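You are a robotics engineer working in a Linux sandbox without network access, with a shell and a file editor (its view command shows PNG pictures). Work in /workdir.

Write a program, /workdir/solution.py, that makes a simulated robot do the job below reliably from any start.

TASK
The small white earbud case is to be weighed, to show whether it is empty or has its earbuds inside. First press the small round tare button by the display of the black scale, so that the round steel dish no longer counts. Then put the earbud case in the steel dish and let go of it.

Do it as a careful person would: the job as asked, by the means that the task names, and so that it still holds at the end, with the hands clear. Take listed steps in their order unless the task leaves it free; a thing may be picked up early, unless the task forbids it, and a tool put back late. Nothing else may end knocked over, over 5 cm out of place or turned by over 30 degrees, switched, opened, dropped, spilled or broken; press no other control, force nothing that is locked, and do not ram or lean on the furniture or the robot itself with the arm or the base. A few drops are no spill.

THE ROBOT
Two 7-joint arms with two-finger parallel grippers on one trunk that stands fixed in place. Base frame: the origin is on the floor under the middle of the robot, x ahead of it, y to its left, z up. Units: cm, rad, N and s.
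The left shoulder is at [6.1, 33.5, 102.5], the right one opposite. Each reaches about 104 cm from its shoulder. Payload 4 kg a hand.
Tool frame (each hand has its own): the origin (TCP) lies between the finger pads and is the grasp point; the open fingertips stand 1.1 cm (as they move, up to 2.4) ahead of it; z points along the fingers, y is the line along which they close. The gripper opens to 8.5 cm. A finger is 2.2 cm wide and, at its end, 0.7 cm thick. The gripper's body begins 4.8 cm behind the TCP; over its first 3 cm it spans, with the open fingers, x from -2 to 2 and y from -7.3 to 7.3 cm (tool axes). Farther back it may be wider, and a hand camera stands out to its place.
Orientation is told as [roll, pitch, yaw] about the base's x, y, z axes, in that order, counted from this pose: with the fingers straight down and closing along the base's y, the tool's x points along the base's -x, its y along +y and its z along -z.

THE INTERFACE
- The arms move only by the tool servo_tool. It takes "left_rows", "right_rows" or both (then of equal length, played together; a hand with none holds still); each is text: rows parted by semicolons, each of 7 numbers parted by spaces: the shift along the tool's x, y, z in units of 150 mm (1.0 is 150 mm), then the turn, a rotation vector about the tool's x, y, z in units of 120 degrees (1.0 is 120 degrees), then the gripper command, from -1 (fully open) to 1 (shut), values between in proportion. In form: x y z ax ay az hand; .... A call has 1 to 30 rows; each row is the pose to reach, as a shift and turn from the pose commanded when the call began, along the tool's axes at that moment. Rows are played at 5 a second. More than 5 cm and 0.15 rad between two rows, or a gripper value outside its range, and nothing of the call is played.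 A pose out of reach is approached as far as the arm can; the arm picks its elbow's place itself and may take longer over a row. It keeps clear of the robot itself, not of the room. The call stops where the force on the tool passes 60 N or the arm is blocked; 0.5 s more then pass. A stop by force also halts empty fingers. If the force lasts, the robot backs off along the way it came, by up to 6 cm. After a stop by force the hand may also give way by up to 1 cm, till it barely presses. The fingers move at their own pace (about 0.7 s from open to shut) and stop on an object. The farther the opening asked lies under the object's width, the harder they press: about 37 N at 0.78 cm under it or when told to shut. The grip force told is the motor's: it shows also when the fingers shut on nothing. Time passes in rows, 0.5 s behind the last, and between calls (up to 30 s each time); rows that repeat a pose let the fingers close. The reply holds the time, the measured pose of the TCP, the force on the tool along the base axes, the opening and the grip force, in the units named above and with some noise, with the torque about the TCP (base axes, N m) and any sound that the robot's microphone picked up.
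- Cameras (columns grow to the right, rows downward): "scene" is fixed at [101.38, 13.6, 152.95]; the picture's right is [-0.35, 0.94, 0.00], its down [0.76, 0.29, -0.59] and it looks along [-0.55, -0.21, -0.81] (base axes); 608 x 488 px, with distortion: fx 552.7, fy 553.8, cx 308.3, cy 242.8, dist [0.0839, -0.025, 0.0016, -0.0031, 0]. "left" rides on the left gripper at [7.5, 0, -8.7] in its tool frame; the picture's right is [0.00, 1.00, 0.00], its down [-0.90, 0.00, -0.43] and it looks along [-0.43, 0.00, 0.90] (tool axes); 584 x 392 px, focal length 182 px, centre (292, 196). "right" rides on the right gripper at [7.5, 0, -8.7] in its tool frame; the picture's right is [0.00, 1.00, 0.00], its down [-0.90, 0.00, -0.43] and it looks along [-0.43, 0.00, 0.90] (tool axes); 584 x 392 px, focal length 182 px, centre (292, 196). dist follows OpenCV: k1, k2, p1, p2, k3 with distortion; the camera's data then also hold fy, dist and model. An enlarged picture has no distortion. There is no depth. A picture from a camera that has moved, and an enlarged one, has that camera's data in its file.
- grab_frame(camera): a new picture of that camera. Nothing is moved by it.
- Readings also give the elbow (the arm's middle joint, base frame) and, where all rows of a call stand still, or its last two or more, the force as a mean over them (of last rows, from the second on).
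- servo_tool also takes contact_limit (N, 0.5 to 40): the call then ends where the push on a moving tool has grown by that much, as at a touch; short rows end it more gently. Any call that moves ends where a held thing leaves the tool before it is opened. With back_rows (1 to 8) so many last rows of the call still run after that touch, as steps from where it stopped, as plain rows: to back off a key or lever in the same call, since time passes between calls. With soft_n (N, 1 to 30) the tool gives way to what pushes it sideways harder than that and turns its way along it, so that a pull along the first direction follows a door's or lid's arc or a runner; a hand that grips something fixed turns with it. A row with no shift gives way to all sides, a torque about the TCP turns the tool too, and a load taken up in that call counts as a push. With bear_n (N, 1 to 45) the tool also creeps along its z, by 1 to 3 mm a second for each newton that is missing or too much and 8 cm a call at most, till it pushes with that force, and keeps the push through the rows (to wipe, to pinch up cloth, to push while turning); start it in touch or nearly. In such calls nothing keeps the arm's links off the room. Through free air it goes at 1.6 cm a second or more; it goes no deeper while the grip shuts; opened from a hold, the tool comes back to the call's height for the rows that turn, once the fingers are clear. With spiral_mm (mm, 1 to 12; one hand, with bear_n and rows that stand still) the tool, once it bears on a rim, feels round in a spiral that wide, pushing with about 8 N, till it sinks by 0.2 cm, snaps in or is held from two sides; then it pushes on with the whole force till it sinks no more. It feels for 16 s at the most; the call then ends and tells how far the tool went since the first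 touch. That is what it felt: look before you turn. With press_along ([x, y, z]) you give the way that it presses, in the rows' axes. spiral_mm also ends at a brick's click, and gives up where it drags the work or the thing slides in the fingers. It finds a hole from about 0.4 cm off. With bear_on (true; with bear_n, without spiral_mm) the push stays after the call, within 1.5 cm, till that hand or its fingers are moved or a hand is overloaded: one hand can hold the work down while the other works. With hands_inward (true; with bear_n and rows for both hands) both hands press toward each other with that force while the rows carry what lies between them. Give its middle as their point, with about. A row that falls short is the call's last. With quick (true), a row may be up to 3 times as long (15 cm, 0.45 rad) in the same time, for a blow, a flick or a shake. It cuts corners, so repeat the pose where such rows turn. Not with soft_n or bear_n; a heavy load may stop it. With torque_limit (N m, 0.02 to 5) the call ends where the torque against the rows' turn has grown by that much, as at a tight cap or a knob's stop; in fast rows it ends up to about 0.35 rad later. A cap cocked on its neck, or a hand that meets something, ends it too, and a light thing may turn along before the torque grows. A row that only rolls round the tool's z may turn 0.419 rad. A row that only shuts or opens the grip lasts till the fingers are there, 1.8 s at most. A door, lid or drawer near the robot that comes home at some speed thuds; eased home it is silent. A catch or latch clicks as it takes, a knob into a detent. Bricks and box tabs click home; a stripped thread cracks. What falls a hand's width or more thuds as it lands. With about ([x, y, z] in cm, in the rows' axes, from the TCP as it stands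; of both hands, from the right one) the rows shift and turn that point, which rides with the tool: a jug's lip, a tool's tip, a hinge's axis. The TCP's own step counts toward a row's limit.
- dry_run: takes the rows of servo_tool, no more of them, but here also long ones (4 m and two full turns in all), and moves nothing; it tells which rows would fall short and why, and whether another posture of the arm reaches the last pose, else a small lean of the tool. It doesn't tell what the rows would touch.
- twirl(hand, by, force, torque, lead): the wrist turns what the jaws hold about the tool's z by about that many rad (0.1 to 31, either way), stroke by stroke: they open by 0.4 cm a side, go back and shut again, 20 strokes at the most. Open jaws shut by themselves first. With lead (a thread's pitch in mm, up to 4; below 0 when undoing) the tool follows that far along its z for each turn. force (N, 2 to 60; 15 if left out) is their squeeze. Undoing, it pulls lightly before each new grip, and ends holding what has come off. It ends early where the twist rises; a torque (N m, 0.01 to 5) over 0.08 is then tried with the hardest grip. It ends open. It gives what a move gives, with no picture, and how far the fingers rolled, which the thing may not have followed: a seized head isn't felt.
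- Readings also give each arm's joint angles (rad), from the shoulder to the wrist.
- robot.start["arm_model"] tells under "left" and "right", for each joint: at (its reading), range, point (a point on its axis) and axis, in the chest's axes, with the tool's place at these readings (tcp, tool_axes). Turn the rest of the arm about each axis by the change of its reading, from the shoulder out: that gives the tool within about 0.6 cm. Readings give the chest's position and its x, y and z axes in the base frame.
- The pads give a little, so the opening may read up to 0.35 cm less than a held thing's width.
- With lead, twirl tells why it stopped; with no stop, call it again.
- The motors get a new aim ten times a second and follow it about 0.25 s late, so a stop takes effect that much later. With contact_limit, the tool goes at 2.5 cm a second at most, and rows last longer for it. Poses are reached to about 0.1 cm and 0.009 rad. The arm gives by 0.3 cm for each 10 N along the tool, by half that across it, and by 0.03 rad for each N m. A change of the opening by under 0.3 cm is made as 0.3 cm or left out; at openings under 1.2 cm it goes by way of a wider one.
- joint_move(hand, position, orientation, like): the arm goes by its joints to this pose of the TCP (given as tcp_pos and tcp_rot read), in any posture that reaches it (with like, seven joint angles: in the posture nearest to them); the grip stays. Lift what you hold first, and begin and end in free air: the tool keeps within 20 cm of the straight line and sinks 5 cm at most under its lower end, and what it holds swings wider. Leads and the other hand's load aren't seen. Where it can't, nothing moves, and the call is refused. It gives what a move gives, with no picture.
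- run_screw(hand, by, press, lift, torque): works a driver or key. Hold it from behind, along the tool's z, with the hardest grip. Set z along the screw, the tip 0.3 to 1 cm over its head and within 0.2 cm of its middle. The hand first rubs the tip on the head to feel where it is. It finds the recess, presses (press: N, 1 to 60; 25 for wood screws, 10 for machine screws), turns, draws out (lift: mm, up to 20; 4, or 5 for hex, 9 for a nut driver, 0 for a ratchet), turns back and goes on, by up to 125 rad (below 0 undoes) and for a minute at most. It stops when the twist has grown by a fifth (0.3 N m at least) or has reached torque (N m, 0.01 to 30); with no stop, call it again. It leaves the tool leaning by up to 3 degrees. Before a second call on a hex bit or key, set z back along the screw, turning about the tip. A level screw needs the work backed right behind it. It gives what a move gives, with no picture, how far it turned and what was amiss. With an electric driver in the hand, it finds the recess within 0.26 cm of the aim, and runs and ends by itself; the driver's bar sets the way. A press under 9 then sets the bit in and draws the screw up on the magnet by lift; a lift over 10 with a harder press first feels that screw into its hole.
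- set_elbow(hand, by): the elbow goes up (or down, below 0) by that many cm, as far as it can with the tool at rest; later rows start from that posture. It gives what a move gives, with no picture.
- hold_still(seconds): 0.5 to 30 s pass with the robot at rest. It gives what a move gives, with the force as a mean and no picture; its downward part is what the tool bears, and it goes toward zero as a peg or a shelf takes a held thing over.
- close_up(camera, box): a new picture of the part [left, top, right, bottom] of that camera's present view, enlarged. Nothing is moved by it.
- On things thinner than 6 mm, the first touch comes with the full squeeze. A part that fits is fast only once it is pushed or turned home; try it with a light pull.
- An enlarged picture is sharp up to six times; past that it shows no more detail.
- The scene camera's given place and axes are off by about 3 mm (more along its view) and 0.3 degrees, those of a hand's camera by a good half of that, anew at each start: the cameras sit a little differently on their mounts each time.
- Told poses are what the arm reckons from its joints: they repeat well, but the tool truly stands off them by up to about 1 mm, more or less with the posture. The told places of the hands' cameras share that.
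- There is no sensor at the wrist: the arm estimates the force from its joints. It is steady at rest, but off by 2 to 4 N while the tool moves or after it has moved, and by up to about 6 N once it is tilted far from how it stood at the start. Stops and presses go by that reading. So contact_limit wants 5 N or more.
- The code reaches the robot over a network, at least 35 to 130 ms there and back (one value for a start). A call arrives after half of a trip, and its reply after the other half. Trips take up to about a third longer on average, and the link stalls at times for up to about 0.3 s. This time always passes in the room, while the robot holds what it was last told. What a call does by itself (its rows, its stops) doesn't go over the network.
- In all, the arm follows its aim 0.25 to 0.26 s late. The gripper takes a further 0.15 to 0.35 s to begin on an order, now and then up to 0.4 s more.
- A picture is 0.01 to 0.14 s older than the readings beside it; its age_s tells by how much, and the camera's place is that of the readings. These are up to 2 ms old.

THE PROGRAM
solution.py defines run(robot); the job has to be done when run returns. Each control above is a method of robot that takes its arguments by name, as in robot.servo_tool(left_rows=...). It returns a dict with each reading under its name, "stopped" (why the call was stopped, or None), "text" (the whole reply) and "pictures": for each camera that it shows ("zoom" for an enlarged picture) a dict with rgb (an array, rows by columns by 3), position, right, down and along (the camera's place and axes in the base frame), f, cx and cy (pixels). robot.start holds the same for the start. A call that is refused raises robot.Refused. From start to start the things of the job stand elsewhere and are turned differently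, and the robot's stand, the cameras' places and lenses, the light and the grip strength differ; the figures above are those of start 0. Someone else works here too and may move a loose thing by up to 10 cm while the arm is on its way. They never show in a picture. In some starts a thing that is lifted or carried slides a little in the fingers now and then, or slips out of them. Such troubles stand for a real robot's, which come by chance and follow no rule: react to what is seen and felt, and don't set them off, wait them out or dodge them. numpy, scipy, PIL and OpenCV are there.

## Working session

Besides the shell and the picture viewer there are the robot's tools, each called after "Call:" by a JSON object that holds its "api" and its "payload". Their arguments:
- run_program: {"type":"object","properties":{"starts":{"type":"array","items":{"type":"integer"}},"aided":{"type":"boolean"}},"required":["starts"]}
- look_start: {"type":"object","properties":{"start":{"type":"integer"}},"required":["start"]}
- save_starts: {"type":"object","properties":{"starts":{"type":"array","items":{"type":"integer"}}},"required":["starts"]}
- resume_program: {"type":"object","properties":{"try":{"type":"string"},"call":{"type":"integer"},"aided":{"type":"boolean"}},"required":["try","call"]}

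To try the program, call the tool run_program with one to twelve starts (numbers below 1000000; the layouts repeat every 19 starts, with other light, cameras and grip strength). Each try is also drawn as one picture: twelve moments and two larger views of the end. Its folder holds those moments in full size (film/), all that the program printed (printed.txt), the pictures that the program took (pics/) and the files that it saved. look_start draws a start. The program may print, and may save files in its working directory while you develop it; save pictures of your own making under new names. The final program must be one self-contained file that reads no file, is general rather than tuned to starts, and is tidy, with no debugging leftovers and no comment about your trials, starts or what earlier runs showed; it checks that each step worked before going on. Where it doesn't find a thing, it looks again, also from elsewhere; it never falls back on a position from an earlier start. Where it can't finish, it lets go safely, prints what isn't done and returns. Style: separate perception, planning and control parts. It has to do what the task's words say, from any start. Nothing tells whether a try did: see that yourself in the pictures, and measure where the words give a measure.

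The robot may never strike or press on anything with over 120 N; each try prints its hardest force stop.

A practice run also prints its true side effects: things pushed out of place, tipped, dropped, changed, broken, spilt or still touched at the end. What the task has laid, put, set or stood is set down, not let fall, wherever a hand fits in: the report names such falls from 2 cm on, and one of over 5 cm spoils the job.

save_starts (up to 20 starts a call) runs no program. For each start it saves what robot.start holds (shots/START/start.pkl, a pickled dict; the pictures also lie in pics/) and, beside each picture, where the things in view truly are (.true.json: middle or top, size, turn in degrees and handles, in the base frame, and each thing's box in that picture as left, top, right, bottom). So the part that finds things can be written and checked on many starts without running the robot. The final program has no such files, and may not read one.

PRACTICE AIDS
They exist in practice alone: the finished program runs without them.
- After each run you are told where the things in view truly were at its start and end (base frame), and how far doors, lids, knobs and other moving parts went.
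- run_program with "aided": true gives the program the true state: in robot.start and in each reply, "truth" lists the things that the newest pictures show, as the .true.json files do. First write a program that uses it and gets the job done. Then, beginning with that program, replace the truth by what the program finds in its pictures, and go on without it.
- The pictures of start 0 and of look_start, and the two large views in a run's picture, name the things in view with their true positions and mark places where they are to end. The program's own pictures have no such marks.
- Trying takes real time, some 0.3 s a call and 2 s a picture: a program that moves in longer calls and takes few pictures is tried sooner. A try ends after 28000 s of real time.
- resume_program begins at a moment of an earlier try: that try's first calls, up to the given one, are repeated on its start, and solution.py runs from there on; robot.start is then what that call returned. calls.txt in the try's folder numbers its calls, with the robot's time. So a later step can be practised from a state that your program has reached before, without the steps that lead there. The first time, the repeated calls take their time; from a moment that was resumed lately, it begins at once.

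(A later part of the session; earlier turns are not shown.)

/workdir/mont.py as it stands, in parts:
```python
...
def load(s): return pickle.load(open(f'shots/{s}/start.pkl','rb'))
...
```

View /workdir/view/scene0.png

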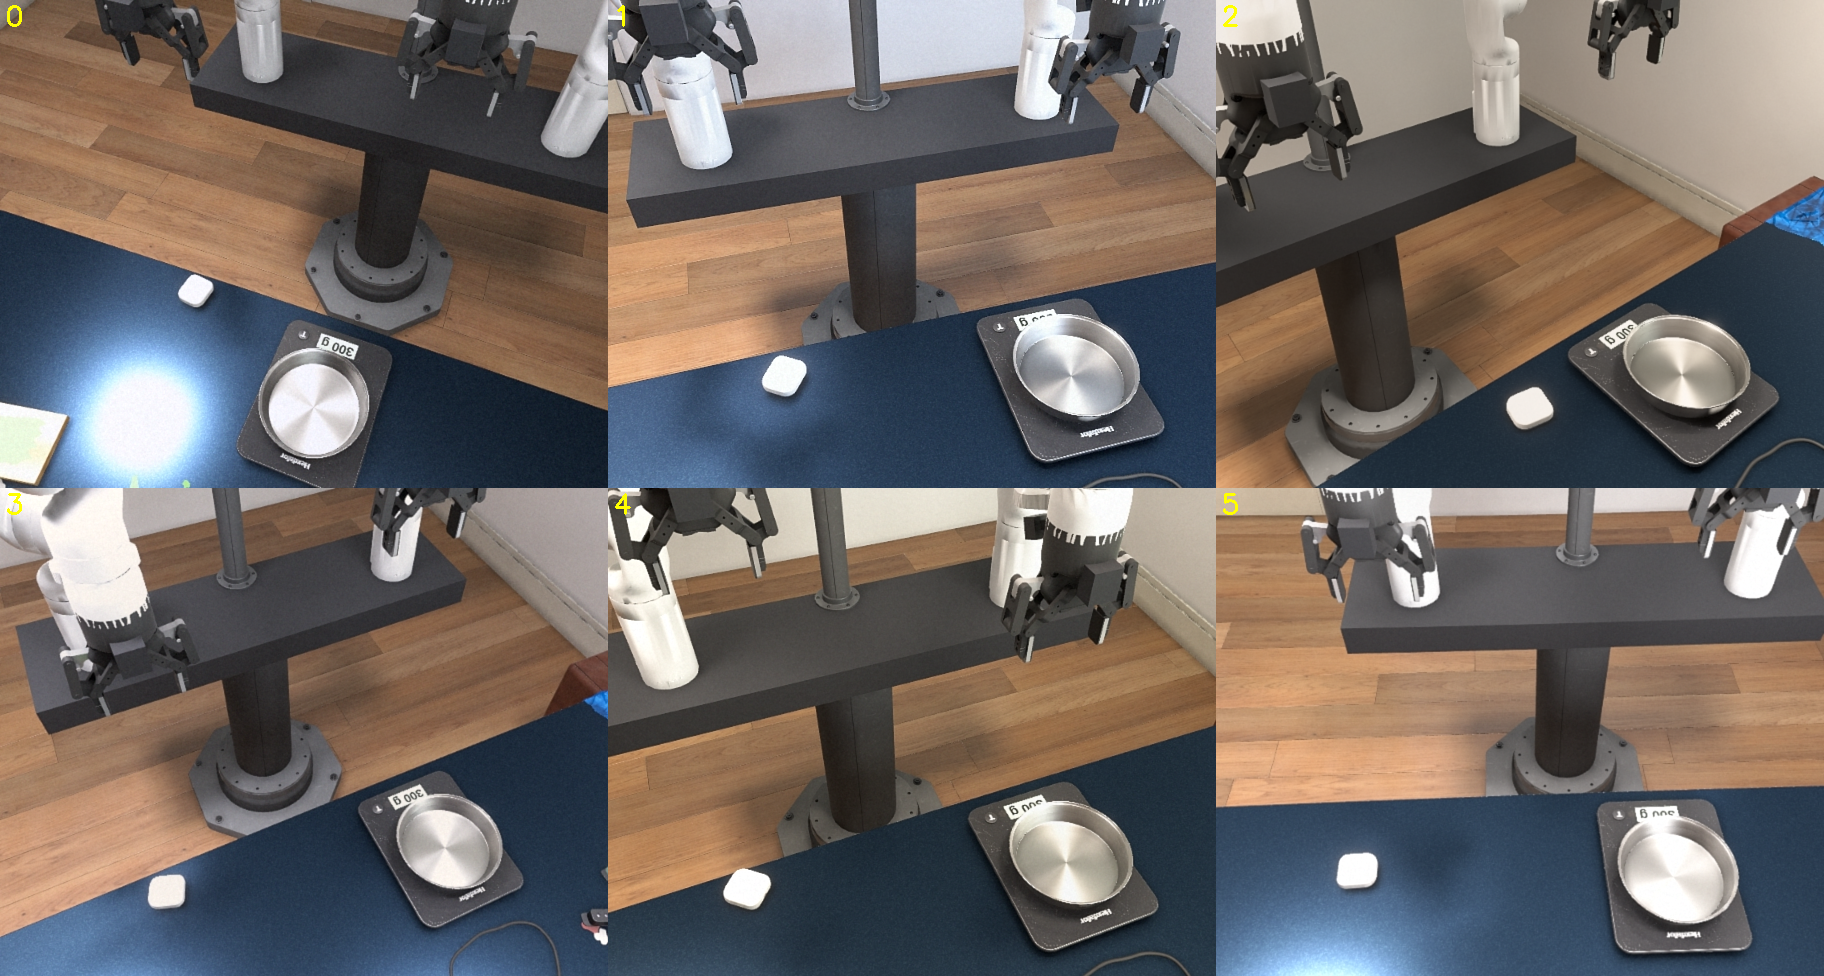

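View /workdir/view/scene6.png

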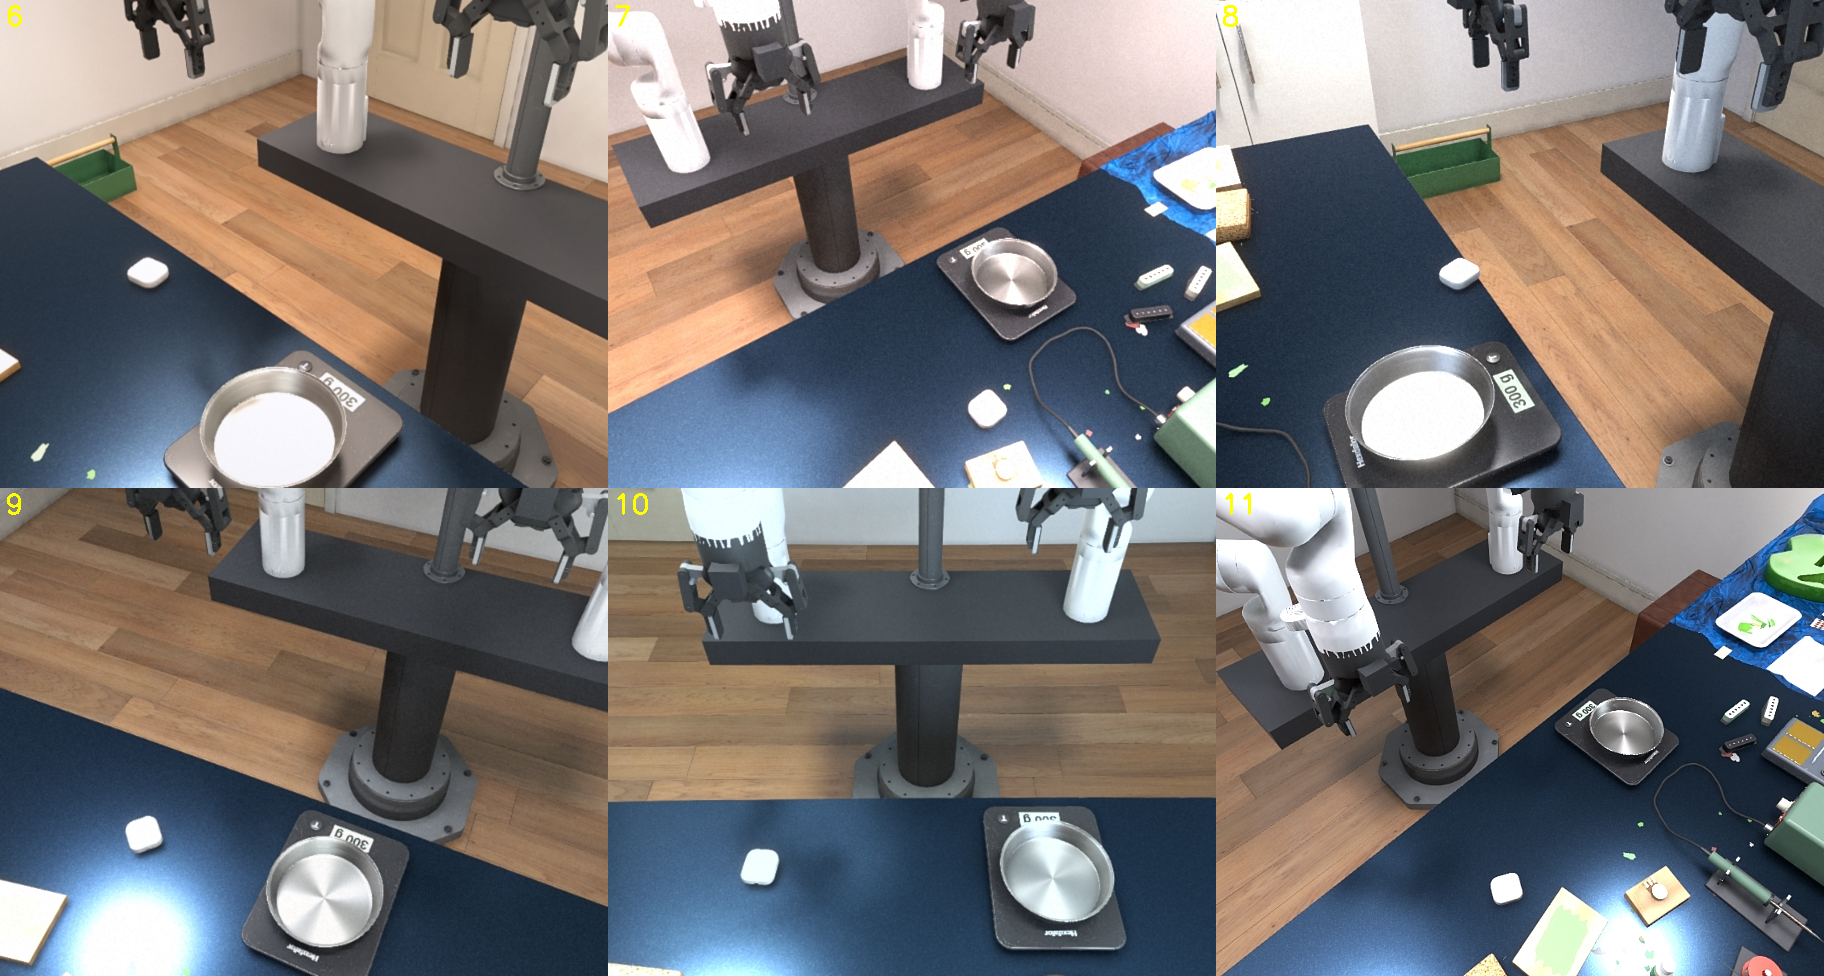

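View /workdir/view/scene12.png

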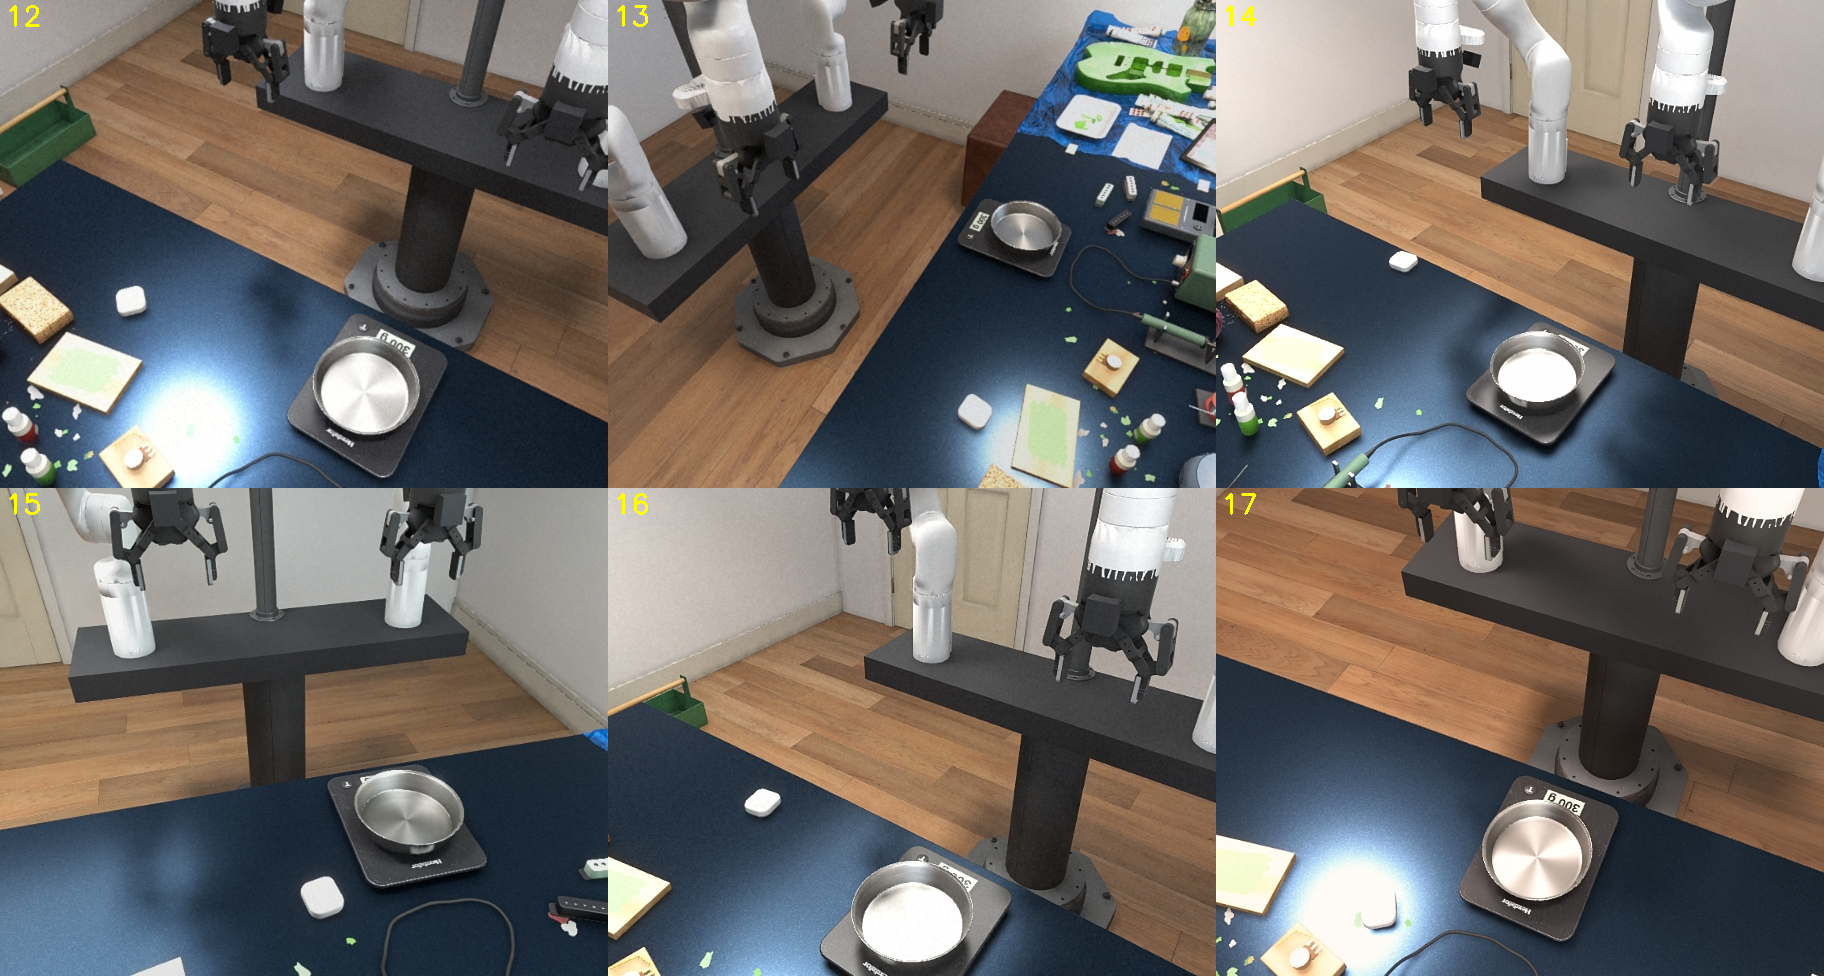

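View /workdir/view/scene18.png

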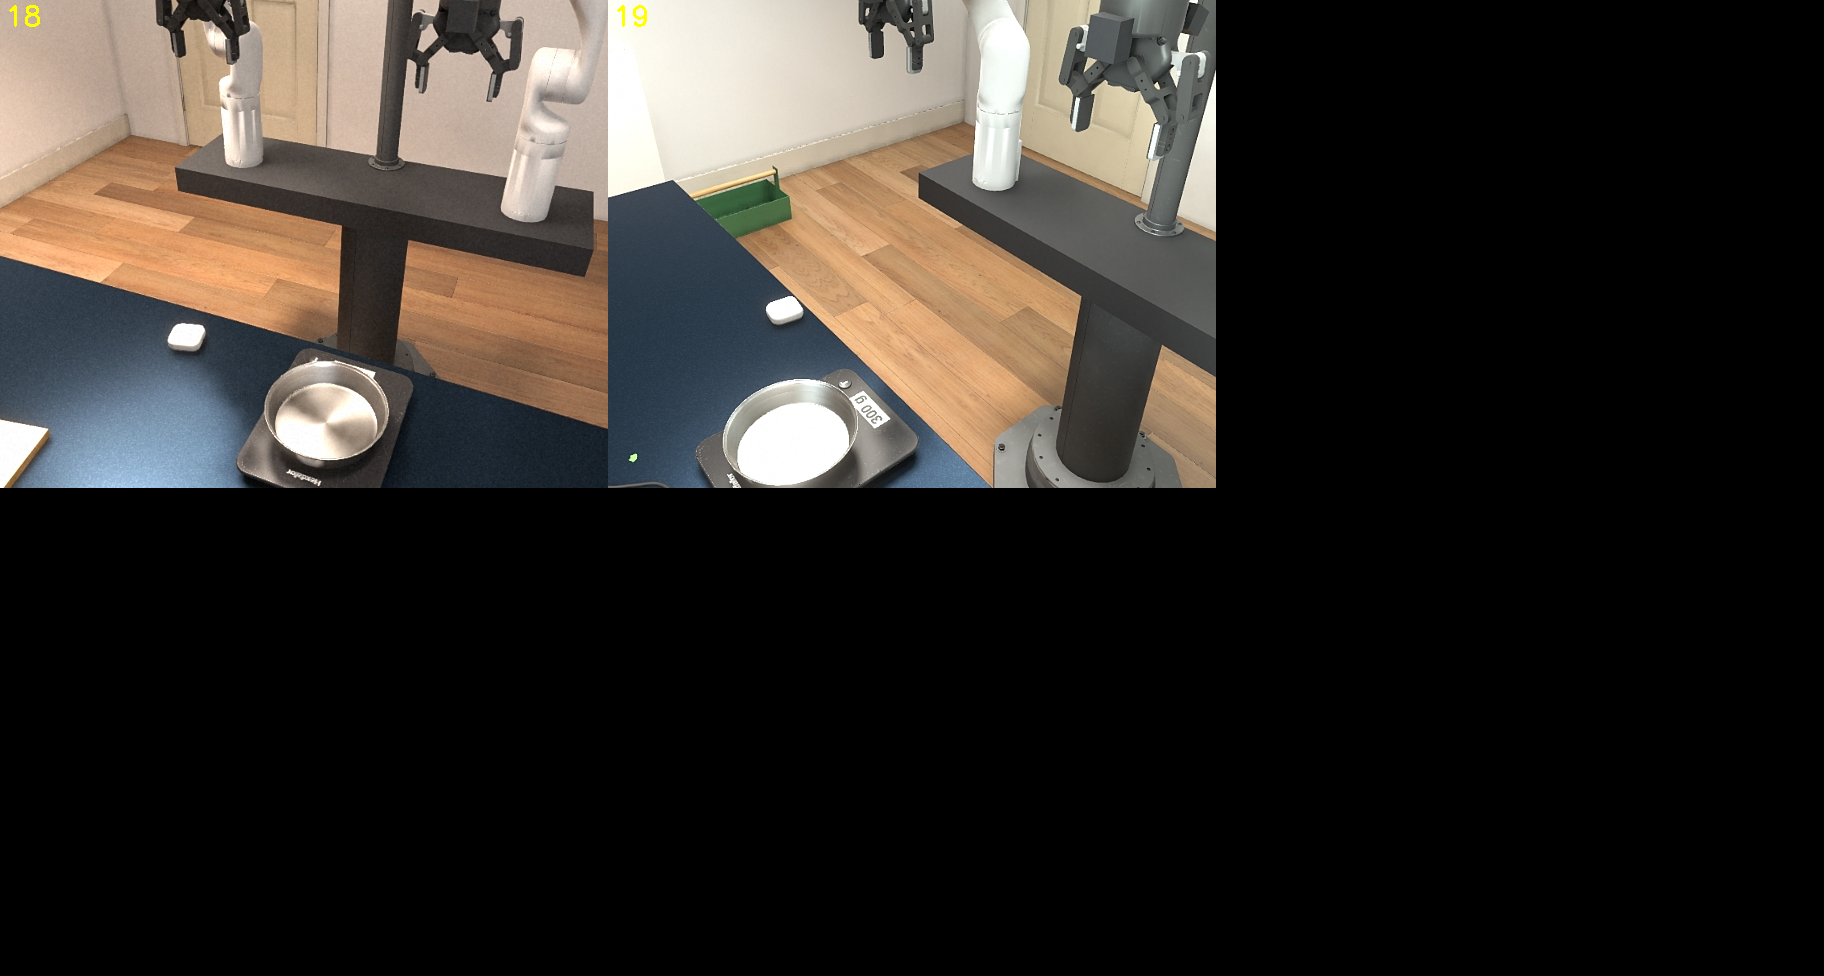

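```bash
cd /workdir; python3 -c "
import json
for s in range(20):
    T={}
    for c in ['scene','left','right']:
        for t in json.load(open(f'shots/{s}/pics/000_{c}.true.json'))['things']:
            T.setdefault(t['name'],t); T[t['name']].setdefault('in',[]).append(c[0])
    print(s)
    for n,t in T.items(): print('   ',n,t['centre'],t.get('size'),t.get('yaw'),t.get('foot_top_z'),t.get('handles'),t.get('shut_open'),t['in'])
"
```

```text
0
    kitchen scale tare button [65.4, -0.5, 75.9] None None None [[65.4, -0.5, 76.1]] [0.0, 0.2] ['s', 'l', 'r']
    earbud case [63.8, -20.1, 75.0] [5.0, 4.6, 2.0] -8.0 [74.0, 76.0] None None ['s', 'l', 'r']
    parts dish [75.8, 5.0, 77.9] [15.0, 14.6, 4.2] -90.0 [75.8, 80.0] None None ['s', 'l', 'r']
1
    kitchen scale tare button [60.4, 4.5, 75.9] None None None [[60.4, 4.5, 76.1]] [0.0, 0.2] ['s', 'l', 'r']
    earbud case [60.1, -24.6, 75.0] [5.0, 4.6, 2.0] -34.0 [74.0, 76.0] None None ['s', 'l', 'r']
    parts dish [70.8, 10.0, 77.9] [15.0, 14.6, 4.2] -90.0 [75.8, 80.0] None None ['s', 'l', 'r']
    kitchen scale [69.0, 10.0, 74.9] [17.0, 22.0, 1.8] -90.0 [74.0, 75.8] None None ['s', 'l', 'r']
    mint spare pickup [83.2, 34.0, 74.9] [8.4, 2.4, 1.9] -96.0 [74.0, 75.9] None None ['s', 'l', 'r']
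2
    kitchen scale tare button [65.4, 4.5, 75.9] None None None [[65.4, 4.5, 76.1]] [0.0, 0.2] ['s', 'l', 'r']
    earbud case [67.0, -7.1, 75.0] [5.0, 4.6, 2.0] -101.0 [74.0, 76.0] None None ['s', 'l', 'r']
    parts dish [75.8, 10.0, 77.9] [15.0, 14.6, 4.2] -90.0 [75.8, 80.0] None None ['s', 'l', 'r']
    kitchen scale [74.0, 10.0, 74.9] [17.0, 22.0, 1.8] -90.0 [74.0, 75.8] None None ['s', 'l', 'r']
3
    kitchen scale tare button [60.4, -0.5, 75.9] None None None [[60.4, -0.5, 76.1]] [0.0, 0.2] ['s', 'l', 'r']
    earbud case [59.1, -34.4, 75.0] [5.0, 4.6, 2.0] -110.0 [74.0, 76.0] None None ['s', 'l', 'r']
    parts dish [70.8, 5.0, 77.9] [15.0, 14.6, 4.2] -90.0 [75.8, 80.0] None None ['s', 'l', 'r']
    kitchen scale [69.0, 5.0, 74.9] [17.0, 22.0, 1.8] -90.0 [74.0, 75.8] None None ['s', 'l', 'r']
4
    kitchen scale tare button [55.4, 4.5, 75.9] None None None [[55.4, 4.5, 76.1]] [0.0, 0.2] ['s', 'l', 'r']
    earbud case [53.7, -28.6, 75.0] [5.0, 4.6, 2.0] -129.0 [74.0, 76.0] None None ['s', 'l', 'r']
    parts dish [65.8, 10.0, 77.9] [15.0, 14.6, 4.2] -90.0 [75.8, 80.0] None None ['s', 'l', 'r']
    kitchen scale [64.0, 10.0, 74.9] [17.0, 22.0, 1.8] -90.0 [74.0, 75.8] None None ['s', 'l', 'r']
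    soldering iron lead [84.3, 8.4, 74.8] None None None None None ['s', 'l', 'r']
    mint spare pickup [78.2, 34.0, 74.9] [8.4, 2.4, 1.9] -96.0 [74.0, 75.9] None None ['s', 'l', 'r']
    black spare pickup [83.2, 26.6, 74.9] [8.4, 2.4, 1.9] -114.0 [74.0, 75.9] None None ['s', 'l', 'r']
5
    kitchen scale tare button [60.4, -0.5, 75.9] None None None [[60.4, -0.5, 76.1]] [0.0, 0.2] ['s', 'l', 'r']
    earbud case [67.0, -36.6, 75.0] [5.0, 4.6, 2.0] 92.0 [74.0, 76.0] None None ['s', 'l', 'r']
    parts dish [70.8, 5.0, 77.9] [15.0, 14.6, 4.2] -90.0 [75.8, 80.0] None None ['s', 'l', 'r']
    kitchen scale [69.0, 5.0, 74.9] [17.0, 22.0, 1.8] -90.0 [74.0, 75.8] None None ['s', 'l', 'r']
6
    kitchen scale tare button [55.4, 4.5, 75.9] None None None [[55.4, 4.5, 76.1]] [0.0, 0.2] ['s', 'l', 'r']
    earbud case [57.2, -25.2, 75.0] [5.0, 4.6, 2.0] 101.0 [74.0, 76.0] None None ['s', 'l', 'r']
    parts dish [65.8, 10.0, 77.9] [15.0, 14.6, 4.2] -90.0 [75.8, 80.0] None None ['s', 'l', 'r']
    kitchen scale [64.0, 10.0, 74.9] [17.0, 22.0, 1.8] -90.0 [74.0, 75.8] None None ['s', 'l', 'r']
7
    kitchen scale tare button [65.4, -0.5, 75.9] None None None [[65.4, -0.5, 76.1]] [0.0, 0.2] ['s', 'l', 'r']
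    earbud case [91.6, -13.1, 75.0] [5.0, 4.6, 2.0] -86.0 [74.0, 76.0] None None ['s', 'l', 'r']
    parts dish [75.8, 5.0, 77.9] [15.0, 14.6, 4.2] -90.0 [75.8, 80.0] None None ['s', 'l', 'r']
    kitchen scale [74.0, 5.0, 74.9] [17.0, 22.0, 1.8] -90.0 [74.0, 75.8] None None ['s', 'l', 'r']
8
    kitchen scale tare button [60.4, -0.5, 75.9] None None None [[60.4, -0.5, 76.1]] [0.0, 0.2] ['s', 'l', 'r']
    earbud case [57.6, -18.6, 75.0] [5.0, 4.6, 2.0] 24.0 [74.0, 76.0] None None ['s', 'l', 'r']
    parts dish [70.8, 5.0, 77.9] [15.0, 14.6, 4.2] -90.0 [75.8, 80.0] None None ['s', 'l', 'r']
    kitchen scale [69.0, 5.0, 74.9] [17.0, 22.0, 1.8] -90.0 [74.0, 75.8] None None ['s', 'l', 'r']
9
    kitchen scale tare button [65.4, -0.5, 75.9] None None None [[65.4, -0.5, 76.1]] [0.0, 0.2] ['s', 'l', 'r']
    earbud case [76.1, -23.2, 75.0] [5.0, 4.6, 2.0] -133.0 [74.0, 76.0] None None ['s', 'l', 'r']
    parts dish [75.8, 5.0, 77.9] [15.0, 14.6, 4.2] -90.0 [75.8, 80.0] None None ['s', 'l', 'r']
10
    kitchen scale tare button [60.4, 9.5, 75.9] None None None [[60.4, 9.5, 76.1]] [0.0, 0.2] ['s', 'l', 'r']
    earbud case [67.5, -26.1, 75.0] [5.0, 4.6, 2.0] 175.0 [74.0, 76.0] None None ['s', 'l', 'r']
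    parts dish [70.8, 15.0, 77.9] [15.0, 14.6, 4.2] -90.0 [75.8, 80.0] None None ['s', 'l', 'r']
    kitchen scale [69.0, 15.0, 74.9] [17.0, 22.0, 1.8] -90.0 [74.0, 75.8] None None ['s', 'l', 'r']
11
    kitchen scale tare button [60.4, -0.5, 75.9] None None None [[60.4, -0.5, 76.1]] [0.0, 0.2] ['s', 'l', 'r']
    earbud case [76.5, -34.2, 75.0] [5.0, 4.6, 2.0] -119.0 [74.0, 76.0] None None ['s', 'l', 'r']
    parts dish [70.8, 5.0, 77.9] [15.0, 14.6, 4.2] -90.0 [75.8, 80.0] None None ['s', 'l', 'r']
    kitchen scale [69.0, 5.0, 74.9] [17.0, 22.0, 1.8] -90.0 [74.0, 75.8] None None ['s', 'l', 'r']
    sanding block [84.7, -48.5, 75.5] [11.0, 6.2, 3.0] -98.0 [74.0, 77.0] None None ['s', 'l', 'r']
12
    kitchen scale tare button [65.4, 9.5, 75.9] None None None [[65.4, 9.5, 76.1]] [0.0, 0.2] ['s', 'l', 'r']
    earbud case [80.4, -26.7, 75.0] [5.0, 4.6, 2.0] -131.0 [74.0, 76.0] None None ['s', 'l', 'r']
    parts dish [75.8, 15.0, 77.9] [15.0, 14.6, 4.2] -90.0 [75.8, 80.0] None None ['s', 'l', 'r']
    kitchen scale [74.0, 15.0, 74.9] [17.0, 22.0, 1.8] -90.0 [74.0, 75.8] None None ['s', 'l', 'r']
13
    kitchen scale tare button [65.4, -0.5, 75.9] None None None [[65.4, -0.5, 76.1]] [0.0, 0.2] ['s', 'l', 'r']
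    earbud case [82.0, -36.1, 75.0] [5.0, 4.6, 2.0] -9.0 [74.0, 76.0] None None ['s', 'l', 'r']
    parts dish [75.8, 5.0, 77.9] [15.0, 14.6, 4.2] -90.0 [75.8, 80.0] None None ['s', 'l', 'r']
    kitchen scale [74.0, 5.0, 74.9] [17.0, 22.0, 1.8] -90.0 [74.0, 75.8] None None ['s', 'l', 'r']
14
    kitchen scale tare button [55.4, -0.5, 75.9] None None None [[55.4, -0.5, 76.1]] [0.0, 0.2] ['s', 'l', 'r']
    earbud case [54.1, -36.4, 75.0] [5.0, 4.6, 2.0] -83.0 [74.0, 76.0] None None ['s', 'l', 'r']
    parts dish [65.8, 5.0, 77.9] [15.0, 14.6, 4.2] -90.0 [75.8, 80.0] None None ['s', 'l', 'r']
    kitchen scale [64.0, 5.0, 74.9] [17.0, 22.0, 1.8] -90.0 [74.0, 75.8] None None ['s', 'l', 'r']
15
    kitchen scale tare button [65.4, -0.5, 75.9] None None None [[65.4, -0.5, 76.1]] [0.0, 0.2] ['s', 'l', 'r']
    earbud case [84.2, -9.6, 75.0] [5.0, 4.6, 2.0] 9.0 [74.0, 76.0] None None ['s', 'l', 'r']
    parts dish [75.8, 5.0, 77.9] [15.0, 14.6, 4.2] -90.0 [75.8, 80.0] None None ['s', 'l', 'r']
    kitchen scale [74.0, 5.0, 74.9] [17.0, 22.0, 1.8] -90.0 [74.0, 75.8] None None ['s', 'l', 'r']
16
    kitchen scale tare button [65.4, 4.5, 75.9] None None None [[65.4, 4.5, 76.1]] [0.0, 0.2] ['s', 'l', 'r']
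    earbud case [69.3, -24.6, 75.0] [5.0, 4.6, 2.0] 10.0 [74.0, 76.0] None None ['s', 'l', 'r']
    parts dish [75.8, 10.0, 77.9] [15.0, 14.6, 4.2] -90.0 [75.8, 80.0] None None ['s', 'l', 'r']
    kitchen scale [74.0, 10.0, 74.9] [17.0, 22.0, 1.8] -90.0 [74.0, 75.8] None None ['s', 'l', 'r']
17
    kitchen scale tare button [55.4, -0.5, 75.9] None None None [[55.4, -0.5, 76.1]] [0.0, 0.2] ['s', 'l', 'r']
    earbud case [80.3, -12.0, 75.0] [5.0, 4.6, 2.0] 34.0 [74.0, 76.0] None None ['s', 'l', 'r']
    parts dish [65.8, 5.0, 77.9] [15.0, 14.6, 4.2] -90.0 [75.8, 80.0] None None ['s', 'l', 'r']
    kitchen scale [64.0, 5.0, 74.9] [17.0, 22.0, 1.8] -90.0 [74.0, 75.8] None None ['s', 'l', 'r']
18
    kitchen scale tare button [65.4, 9.5, 75.9] None None None [[65.4, 9.5, 76.1]] [0.0, 0.2] ['s', 'l', 'r']
    earbud case [67.3, -10.7, 75.0] [5.0, 4.6, 2.0] -76.0 [74.0, 76.0] None None ['s', 'l', 'r']
    parts dish [75.8, 15.0, 77.9] [15.0, 14.6, 4.2] -90.0 [75.8, 80.0] None None ['s', 'l', 'r']
19
    kitchen scale tare button [65.4, -0.5, 75.9] None None None [[65.4, -0.5, 76.1]] [0.0, 0.2] ['s', 'l', 'r']
    earbud case [63.8, -20.1, 75.0] [5.0, 4.6, 2.0] -8.0 [74.0, 76.0] None None ['s', 'l', 'r']
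    parts dish [75.8, 5.0, 77.9] [15.0, 14.6, 4.2] -90.0 [75.8, 80.0] None None ['s', 'l', 'r']
```

```bash
cd /workdir; cat > lib0.py <<'E'
import numpy as np, pickle, cv2
from scipy.spatial.transform import Rotation as Rot
R0=np.diag([-1.,1,-1])
def rot_of(rpy): return Rot.from_euler('xyz',rpy).as_matrix()@R0
def tool(heading,tilt,flip=False):
    R=Rot.from_euler('z',heading).as_matrix()@Rot.from_euler('y',-tilt).as_matrix()@R0
    return R@np.diag([-1.,-1,1]) if flip else R
class Arm:
    def __init__(s,robot,side,st): s.r=robot;s.side=side;s.st=st;s.grip=-1
    @property
    def p(s): return np.array(s.st['last'][s.side+'_tcp_pos'],float)
    @property
    def R(s): return rot_of(s.st['last'][s.side+'_tcp_rot'])
    def rows(s,poses,grip):
        p,R=s.p,s.R
        return '; '.join(' '.join('%.5f'%v for v in [*(R.T@(q-p)/15),*(Rot.from_matrix(R.T@Q).as_rotvec()/np.radians(120)),grip]) for q,Q in poses)
    def play(s,poses,**kw):
        r=s.r.servo_tool(**{s.side+'_rows':s.rows(poses,s.grip)},**kw); s.st['last']=r; return r
    def move(s,q,Q=None,step=3.5,rstep=0.12,**kw):
        q=np.array(q,float);p,R=s.p,s.R
        if Q is None:Q=R
        rv=Rot.from_matrix(R.T@Q).as_rotvec()
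        n=int(max(1,np.ceil(np.linalg.norm(q-p)/step),np.ceil(np.linalg.norm(rv)/rstep)))
        poses=[(p+(q-p)*k/n,R@Rot.from_rotvec(rv*k/n).as_matrix()) for k in range(1,n+1)]
        for i in range(0,n,30):
            r=s.play(poses[i:i+30],**kw)
            if r['stopped']:break
        return r
    def setgrip(s,w):
        s.grip=float(np.clip(1-2*w/8.5,-1,1)); return s.play([(s.p,s.R)])
E
cat lib0.py > solution.py; cat >> solution.py <<'E'
def run(robot):
    st={'last':robot.start}
    L,Rr=Arm(robot,'left',st),Arm(robot,'right',st)
    T={t['name']:t for t in robot.start['truth']} if isinstance(robot.start['truth'],list) else None
    print(type(robot.start['truth']),robot.start['truth'])
    b=np.array(T['kitchen scale tare button']['handles'][0]);c=np.array(T['earbud case']['centre']);d=np.array(T['parts dish']['centre'])
    def show(tag,r): print('==',tag,list(r.get('pictures',{}).keys()),r['stopped']);print(r['text'])
    r=robot.dry_run(right_rows=Rr.rows([(np.array([95,-13,76.]),tool(0,0))],-1));print(r.keys());print(r['text'])
    r=robot.dry_run(right_rows=Rr.rows([(np.array([65,-13,76.]),tool(0,0))],-1));print(r['text'])
    show('hover',L.move(b+[0,0,20],tool(0,0)))
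    show('grab',robot.grab_frame(camera='left'))
    r=robot.close_up(camera='left',box=[200,80,384,264]);show('zoom',r);print({k:(v if k!='rgb' else v.shape) for k,v in r['pictures']['zoom'].items()})
    show('shut',L.setgrip(0))
    show('low',L.move(b+[0,0,10],tool(0,0)))
    robot.grab_frame(camera='left')
    robot.close_up(camera='left',box=[200,110,384,240])
    robot.grab_frame(camera='scene')
    show('low',L.move(b+[0,0,4],tool(0,0)))
    robot.grab_frame(camera='left')
    show('press',L.move(b+[0,0,1.5],tool(0,0),step=0.15,contact_limit=6))
    show('hold',robot.hold_still(seconds=0.5))
    robot.grab_frame(camera='left')
    robot.close_up(camera='scene',box=[220,200,420,400])
    show('up',L.move(b+[0,0,10],tool(0,0)))
    robot.grab_frame(camera='left')
    r=robot.close_up(camera='left',box=[200,110,384,240]);print(r['truth'])
    L.move([45,25,104])
    R=Rr.R
    for k in (1,2):
        show('flip',Rr.move([55,-22,95],R@Rot.from_rotvec([0,0,-np.pi/2*k]).as_matrix()))
        robot.grab_frame(camera='scene')
    show('tilt',Rr.move(c+[0,0,15],tool(np.radians(-8),np.radians(25),True)))
    robot.grab_frame(camera='right');robot.grab_frame(camera='scene')
    Rr.setgrip(7.5)
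    show('down',Rr.move([c[0]-0.6,c[1],76.7],tool(np.radians(-8),np.radians(25),True),step=2))
    robot.grab_frame(camera='right');robot.close_up(camera='scene',box=[100,180,300,340])
    show('grip',Rr.setgrip(0))
    robot.grab_frame(camera='right');robot.close_up(camera='scene',box=[100,180,300,340])
    show('lift',Rr.move(Rr.p+[0,0,8],step=2))
    robot.grab_frame(camera='right')
    h=np.arctan2(d[1]+33,d[0]-6)
    show('carry',Rr.move([d[0]-0.6,d[1],Rr.p[2]],tool(h,np.radians(25),True),step=2))
    robot.grab_frame(camera='right');robot.grab_frame(camera='scene')
    show('lower',Rr.move([d[0]-0.6,d[1],78],step=0.3,contact_limit=5))
    robot.grab_frame(camera='right');robot.close_up(camera='scene',box=[200,280,420,480])
    show('open',Rr.setgrip(6.5))
    show('lift',Rr.move(Rr.p+[0,0,12],step=2))
    robot.grab_frame(camera='right')
    Rr.move([50,-25,100])
    robot.grab_frame(camera='scene')
E
```

```text
(no output)
```

Call:
{"api": "run_program", "payload": {"starts": [0], "aided": true}}

```text
start 0: the program crashed; ended at 32 s after 42 calls; force stops 0; side effects: none; picture: runs/002_start0/film.png
truly, at the start (base frame, cm): kitchen scale tare button middle [65.4, -0.5, 75.9], slid to -0.0 (shut 0.0, open 0.2); earbud case middle [63.8, -20.1, 75.0], turned -8.0 degrees; parts dish middle [75.8, 5.0, 77.9], turned -90.0 degrees
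truly, at the end (base frame, cm): kitchen scale tare button middle [65.4, -0.5, 75.9], slid to -0.0 (shut 0.0, open 0.2); earbud case middle [63.8, -20.1, 75.0], turned -8.0 degrees; parts dish middle [75.8, 5.0, 77.9], turned -90.0 degrees; kitchen scale middle [74.0, 5.0, 74.9], turned -90.0 degrees
truly, parts that move: kitchen scale tare button slides from 0 (shut) to 2 (open) mm: -0 at the start, -0 to 1.5 on the way, -0 at the end
oint angles: [-0.147, 0.258, -0.447, 1.609, 0.113, 1.297, 2.824]
left_elbow: [16.29, 35.1, 143.19]
right_tcp_pos: [52.08, -23.73, 98.38]
right_tcp_rot: [-0.018, -0.002, 1.15]
right_force: [0.1, 0.7, -1.2]
right_torque: [-0.21, -0.06, 0.18]
right_width: 0.0
right_finger_force: 28.8
right_joint angles: [-0.391, 1.3, -2.047, 1.497, 1.323, 2.049, 3.061]
right_elbow: [42.81, -49.69, 114.28]
right hand out of reach, approached as far as the arm can: row 1 (row 1: joint 6, 7 at its end (1 is at the shoulder); short by 0.9 cm and 0.0 rad)
right joints allow a turn about the tool's z of: [6.283, 0.0]
chest position: [0.0, 0.01, 102.47]
chest axes: [[1.0, 0.0, 0.0], [0.0, 1.0, 0.0], [0.0, 0.0, 1.0]]
== carry [] None
clock: 27.2
left_tcp_pos: [44.95, 24.95, 103.97]
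left_tcp_rot: [-0.002, -0.003, 0.0]
left_force: [-1.5, -0.8, -0.5]
left_torque: [0.06, -0.13, -0.15]
left_width: 0.0
left_finger_force: 27.5
left_joint angles: [-0.147, 0.258, -0.447, 1.609, 0.113, 1.297, 2.824]
left_elbow: [16.29, 35.1, 143.19]
right_tcp_pos: [52.16, -23.58, 98.38]
right_tcp_rot: [-0.016, -0.002, 1.15]
right_force: [-0.4, 0.8, -1.1]
right_torque: [-0.31, -0.3, 0.04]
right_width: 0.0
right_finger_force: 28.3
right_joint angles: [-0.387, 1.3, -2.046, 1.494, 1.323, 2.049, 3.061]
right_elbow: [42.79, -49.61, 114.27]
right hand out of reach, approached as far as the arm can: row 1 (row 1: joint 6, 7 at its end (1 is at the shoulder); short by 1.7 cm and 0.122 rad)
right joints allow a turn about the tool's z of: [6.283, 0.0]
chest position: [0.0, 0.01, 102.47]
chest axes: [[1.0, 0.0, 0.0], [0.0, 1.0, 0.0], [0.0, 0.0, 1.0]]
Traceback (most recent call last):
  File "solution.py", line 74, in run
    show('lower',Rr.move([d[0]-0.6,d[1],78],step=0.3,contact_limit=5))
                 ~~~~~~~^^^^^^^^^^^^^^^^^^^^^^^^^^^^^^^^^^^^^^^^^^^^^
  File "solution.py", line 26, in move
    r=s.play(poses[i:i+30],**kw)
  File "solution.py", line 18, in play
    r=s.r.servo_tool(**{s.side+'_rows':s.rows(poses,s.grip)},**kw); s.st['last']=r; return r
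Refused: row 1 steps farther than a row can; nothing moved
```

```bash
cd /workdir; ls runs/002_start0 runs/002_start0/pics; cat runs/002_start0/calls.txt | cut -c1-150; cat runs/002_start0/printed.txt | grep -v -E "^chest|elbow|torque" | awk '/^== flip/{f=1} {if(f&&/^left_/)next; if(!f&&/^right_/)next; print}' | cut -c1-400 | head -190
```

```text
runs/002_start0:
calls.txt
film
film.png
pics
printed.txt
solution.py

runs/002_start0/pics:
000_left.json
000_left.png
000_right.json
000_right.png
000_scene.json
000_scene.png
004_left.json
004_left.png
005_zoom.json
005_zoom.png
009_left.json
009_left.png
010_zoom.json
010_zoom.png
011_scene.json
011_scene.png
013_left.json
013_left.png
017_left.json
017_left.png
018_zoom.json
018_zoom.png
020_left.json
020_left.png
021_zoom.json
021_zoom.png
025_scene.json
025_scene.png
027_scene.json
027_scene.png
029_right.json
029_right.png
030_scene.json
030_scene.png
033_right.json
033_right.png
034_zoom.json
034_zoom.png
036_right.json
036_right.png
037_zoom.json
037_zoom.png
039_right.json
039_right.png
042_right.json
042_right.png
043_scene.json
043_scene.png
1 0.1 s dry_run
2 0.2 s dry_run
3 2.5 s servo_tool
4 2.6 s grab_frame
5 2.7 s close_up
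6 4.3 s servo_tool
7 5.6 s servo_tool
8 5.7 s grab_frame
9 5.8 s close_up
10 5.9 s grab_frame
11 6.9 s servo_tool
12 7.0 s grab_frame
13 11.1 s servo_tool
14 12.2 s hold_still
15 12.3 s grab_frame
16 12.4 s close_up
17 13.6 s servo_tool
18 13.7 s grab_frame
19 13.8 s close_up
20 16.6 s servo_tool
21 19.5 s servo_tool
22 19.6 s grab_frame
23 20.4 s servo_tool
24 20.5 s grab_frame
25 21.3 s servo_tool
26 21.4 s grab_frame
27 21.5 s grab_frame
28 22.7 s servo_tool
29 23.5 s servo_tool
30 23.6 s grab_frame
31 23.7 s close_up
32 25.3 s servo_tool
33 25.4 s grab_frame
34 25.5 s close_up
35 26.3 s servo_tool
36 26.4 s grab_frame
37 27.2 s servo_tool
38 27.3 s grab_frame
39 27.4 s grab_frame
40 31.2 s servo_tool
41 32.2 s servo_tool
<class 'list'> [{'name': 'kitchen scale tare button', 'centre': [65.4, -0.5, 75.9], 'handles': [[65.4, -0.5, 76.1]], 'moves': 'slides', 'axis': [0.0, 0.0, -1.0], 'now': -0.0, 'shut_open': [0.0, 0.2]}, {'name': 'earbud case', 'centre': [63.8, -20.1, 75.0], 'size': [5.0, 4.6, 2.0], 'yaw': -8.0, 'tilt': 0, 'foot_top_z': [74.0, 76.0]}, {'name': 'parts dish', 'centre': [75.8, 5.0, 77.9], 'size': [15.0,
dict_keys(['stopped', 'text', 'right hand would fall short', 'truth', 'pictures'])
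right hand would fall short: row 1 (row 1: joint 4 at its end (1 is at the shoulder); short by 21.9 cm and 0.0 rad; no clear posture reaches the last pose from here)
every row is in reach
== hover [] None
clock: 2.5
left_tcp_pos: [65.33, -0.48, 96.01]
left_tcp_rot: [0.0, 0.003, -0.001]
left_force: [-0.9, -0.7, 1.4]
left_width: 8.51
left_finger_force: 0.1
left_joint angles: [0.468, 1.098, -0.309, 0.326, 0.276, 1.735, 2.578]
left joints allow a turn about the tool's z of: [0.524, -5.76]
== grab ['left'] None
taken
== zoom ['zoom'] None
2.13 times; it has an f, cx and cy of its own
{'position': array([ 57.89,  -0.61, 104.77]), 'right': array([0.0019, 1.    , 0.0021]), 'down': array([ 0.9041, -0.0026,  0.4273]), 'along': array([ 0.4273,  0.0011, -0.9041]), 'f': 387.2, 'cx': 292.0, 'cy': 247.1, 'age_s': 0.046, 'rgb': (392, 584, 3)}
== shut [] None
clock: 4.3
left_tcp_pos: [65.34, -0.46, 96.05]
left_tcp_rot: [0.0, 0.001, -0.001]
left_force: [-1.1, -0.8, 0.3]
left_mean force: [-1.13, -0.75, 0.17]
left_width: 0.0
left_finger_force: 27.9
left_joint angles: [0.466, 1.094, -0.309, 0.335, 0.276, 1.728, 2.576]
left joints allow a turn about the tool's z of: [0.524, -5.76]
== low [] None
clock: 5.6
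left_tcp_pos: [65.41, -0.47, 86.07]
left_tcp_rot: [0.0, 0.001, -0.001]
left_force: [-0.9, -0.7, -0.1]
left_width: 0.0
left_finger_force: 27.6
left_joint angles: [0.428, 1.107, -0.312, 0.637, 0.281, 1.426, 2.529]
left joints allow a turn about the tool's z of: [0.524, -5.934]
== low [] None
clock: 6.9
left_tcp_pos: [65.44, -0.52, 80.1]
left_tcp_rot: [0.002, 0.001, 0.0]
left_force: [-0.1, -0.9, 0.8]
left_width: 0.0
left_finger_force: 27.9
left_joint angles: [0.421, 1.161, -0.309, 0.714, 0.293, 1.299, 2.513]
left joints allow a turn about the tool's z of: [0.698, -5.934]
== press [] stopped in row 17 (left hand): the force on the tool changed by as much as was asked; the commanded pose now lies on the row's line, as far along as the tool got
clock: 11.1
left_tcp_pos: [65.45, -0.59, 78.21]
left_tcp_rot: [0.0, 0.001, 0.0]
left_force: [-1.1, -1.5, 2.7]
left_width: 0.0
left_finger_force: 27.1
left_joint angles: [0.419, 1.182, -0.307, 0.731, 0.298, 1.26, 2.51]
left joints allow a turn about the tool's z of: [0.698, -5.934]
heard: click
stopped in row 17 (left hand): the force on the tool changed by as much as was asked; the commanded pose now lies on the row's line, as far along as the tool got
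== hold [] None
clock: 12.2
left_tcp_pos: [65.45, -0.59, 78.22]
left_tcp_rot: [0.0, 0.001, 0.0]
left_force: [-1.2, -1.4, 2.9]
left_mean force: [-1.01, -1.42, 2.78]
left_width: 0.0
left_finger_force: 26.9
left_joint angles: [0.419, 1.182, -0.307, 0.731, 0.298, 1.26, 2.51]
== up [] None
clock: 13.6
left_tcp_pos: [65.3, -0.48, 86.07]
left_tcp_rot: [-0.004, -0.002, 0.0]
left_force: [-0.3, -1.7, 0.7]
left_width: 0.0
left_finger_force: 27.5
left_joint angles: [0.422, 1.098, -0.321, 0.661, 0.288, 1.407, 2.522]
left joints allow a turn about the tool's z of: [0.524, -5.934]
[{'name': 'kitchen scale tare button', 'centre': [65.4, -0.5, 75.9], 'handles': [[65.4, -0.5, 76.1]], 'moves': 'slides', 'axis': [0.0, 0.0, -1.0], 'now': -0.0, 'shut_open': [0.0, 0.2]}, {'name': 'earbud case', 'centre': [63.8, -20.1, 75.0], 'size': [5.0, 4.6, 2.0], 'yaw': -8.0, 'tilt': 0, 'foot_top_z': [74.0, 76.0]}, {'name': 'parts dish', 'centre': [75.8, 5.0, 77.9], 'size': [15.0, 14.6, 4.2], 'y
== flip [] None
clock: 19.5
right_tcp_pos: [52.42, -23.9, 97.45]
right_tcp_rot: [0.002, 0.0, 1.134]
right_force: [-0.8, -1.4, -1.0]
right_width: 8.51
right_finger_force: 0.0
right_joint angles: [-0.391, 1.323, -2.046, 1.489, 1.333, 2.051, 3.061]
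right hand out of reach, approached as far as the arm can: row 11 (row 11: joint 6, 7 at its end (1 is at the shoulder); short by 0.9 cm and 0.087 rad)
right joints allow a turn about the tool's z of: [6.283, 0.0]
== flip [] None
clock: 20.4
right_tcp_pos: [52.4, -23.88, 97.48]
right_tcp_rot: [-0.005, -0.002, 1.141]
right_force: [-1.0, -1.1, -0.8]
right_width: 8.51
right_finger_force: 0.0
right_joint angles: [-0.393, 1.321, -2.046, 1.496, 1.335, 2.047, 3.063]
right hand out of reach, approached as far as the arm can: row 1 (row 1: joint 6, 7 at its end (1 is at the shoulder); short by 0.3 cm and 0.105 rad)
right joints allow a turn about the tool's z of: [6.283, 0.0]
== tilt [] None
clock: 21.3
right_tcp_pos: [52.28, -23.83, 97.37]
right_tcp_rot: [-0.005, -0.002, 1.141]
right_force: [-0.7, -1.4, -0.7]
right_width: 8.51
right_finger_force: 0.0
right_joint angles: [-0.393, 1.323, -2.046, 1.501, 1.333, 2.046, 3.058]
right hand out of reach, approached as far as the arm can: row 1 (row 1: joint 6, 7 at its end (1 is at the shoulder); short by 0.9 cm and 0.122 rad)
right joints allow a turn about the tool's z of: [6.283, 0.0]
== down [] None
clock: 23.5
right_tcp_pos: [52.26, -23.82, 97.25]
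right_tcp_rot: [-0.011, 0.004, 1.15]
right_force: [-0.2, -1.2, -0.7]
right_width: 7.52
right_finger_force: 0.1
right_joint angles: [-0.389, 1.321, -2.04, 1.504, 1.337, 2.047, 3.063]
right hand out of reach, approached as far as the arm can: row 1 (row 1: joint 6, 7 at its end (1 is at the shoulder); short by 1.4 cm and 0.105 rad)
right joints allow a turn about the tool's z of: [6.283, 0.0]
== grip [] None
clock: 25.3
right_tcp_pos: [52.22, -23.75, 97.28]
right_tcp_rot: [-0.011, 0.004, 1.15]
right_force: [0.2, -1.1, -0.5]
right_mean force: [0.07, -1.14, -0.51]
right_width: 0.0
right_finger_force: 28.9
right_joint angles: [-0.389, 1.321, -2.04, 1.504, 1.335, 2.046, 3.061]
right joints allow a turn about the tool's z of: [6.283, 0.0]
== lift [] None
clock: 26.3
right_tcp_pos: [52.08, -23.73, 98.38]
right_tcp_rot: [-0.018, -0.002, 1.15]
right_force: [0.1, 0.7, -1.2]
right_width: 0.0
right_finger_force: 28.8
right_joint angles: [-0.391, 1.3, -2.047, 1.497, 1.323, 2.049, 3.061]
right hand out of reach, approached as far as the arm can: row 1 (row 1: joint 6, 7 at its end (1 is at the shoulder); short by 0.9 cm and 0.0 rad)
right joints allow a turn about the tool's z of: [6.283, 0.0]
== carry [] None
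clock: 27.2
right_tcp_pos: [52.16, -23.58, 98.38]
right_tcp_rot: [-0.016, -0.002, 1.15]
right_force: [-0.4, 0.8, -1.1]
right_width: 0.0
right_finger_force: 28.3
right_joint angles: [-0.387, 1.3, -2.046, 1.494, 1.323, 2.049, 3.061]
right hand out of reach, approached as far as the arm can: row 1 (row 1: joint 6, 7 at its end (1 is at the shoulder); short by 1.7 cm and 0.122 rad)
right joints allow a turn about the tool's z of: [6.283, 0.0]
Traceback (most recent call last):
  File "solution.py", line 74, in run
    show('lower',Rr.move([d[0]-0.6,d[1],78],step=0.3,contact_limit=5))
                 ~~~~~~~^^^^^^^^^^^^^^^^^^^^^^^^^^^^^^^^^^^^^^^^^^^^^
  File "solution.py", line 26, in move
    r=s.play(poses[i:i+30],**kw)
  File "solution.py", line 18, in play
    r=s.r.servo_tool(**{s.side+'_rows':s.rows(poses,s.grip)},**kw); s.st['last']=r; return r
Refused: row 1 steps farther than a row can; nothing moved
```

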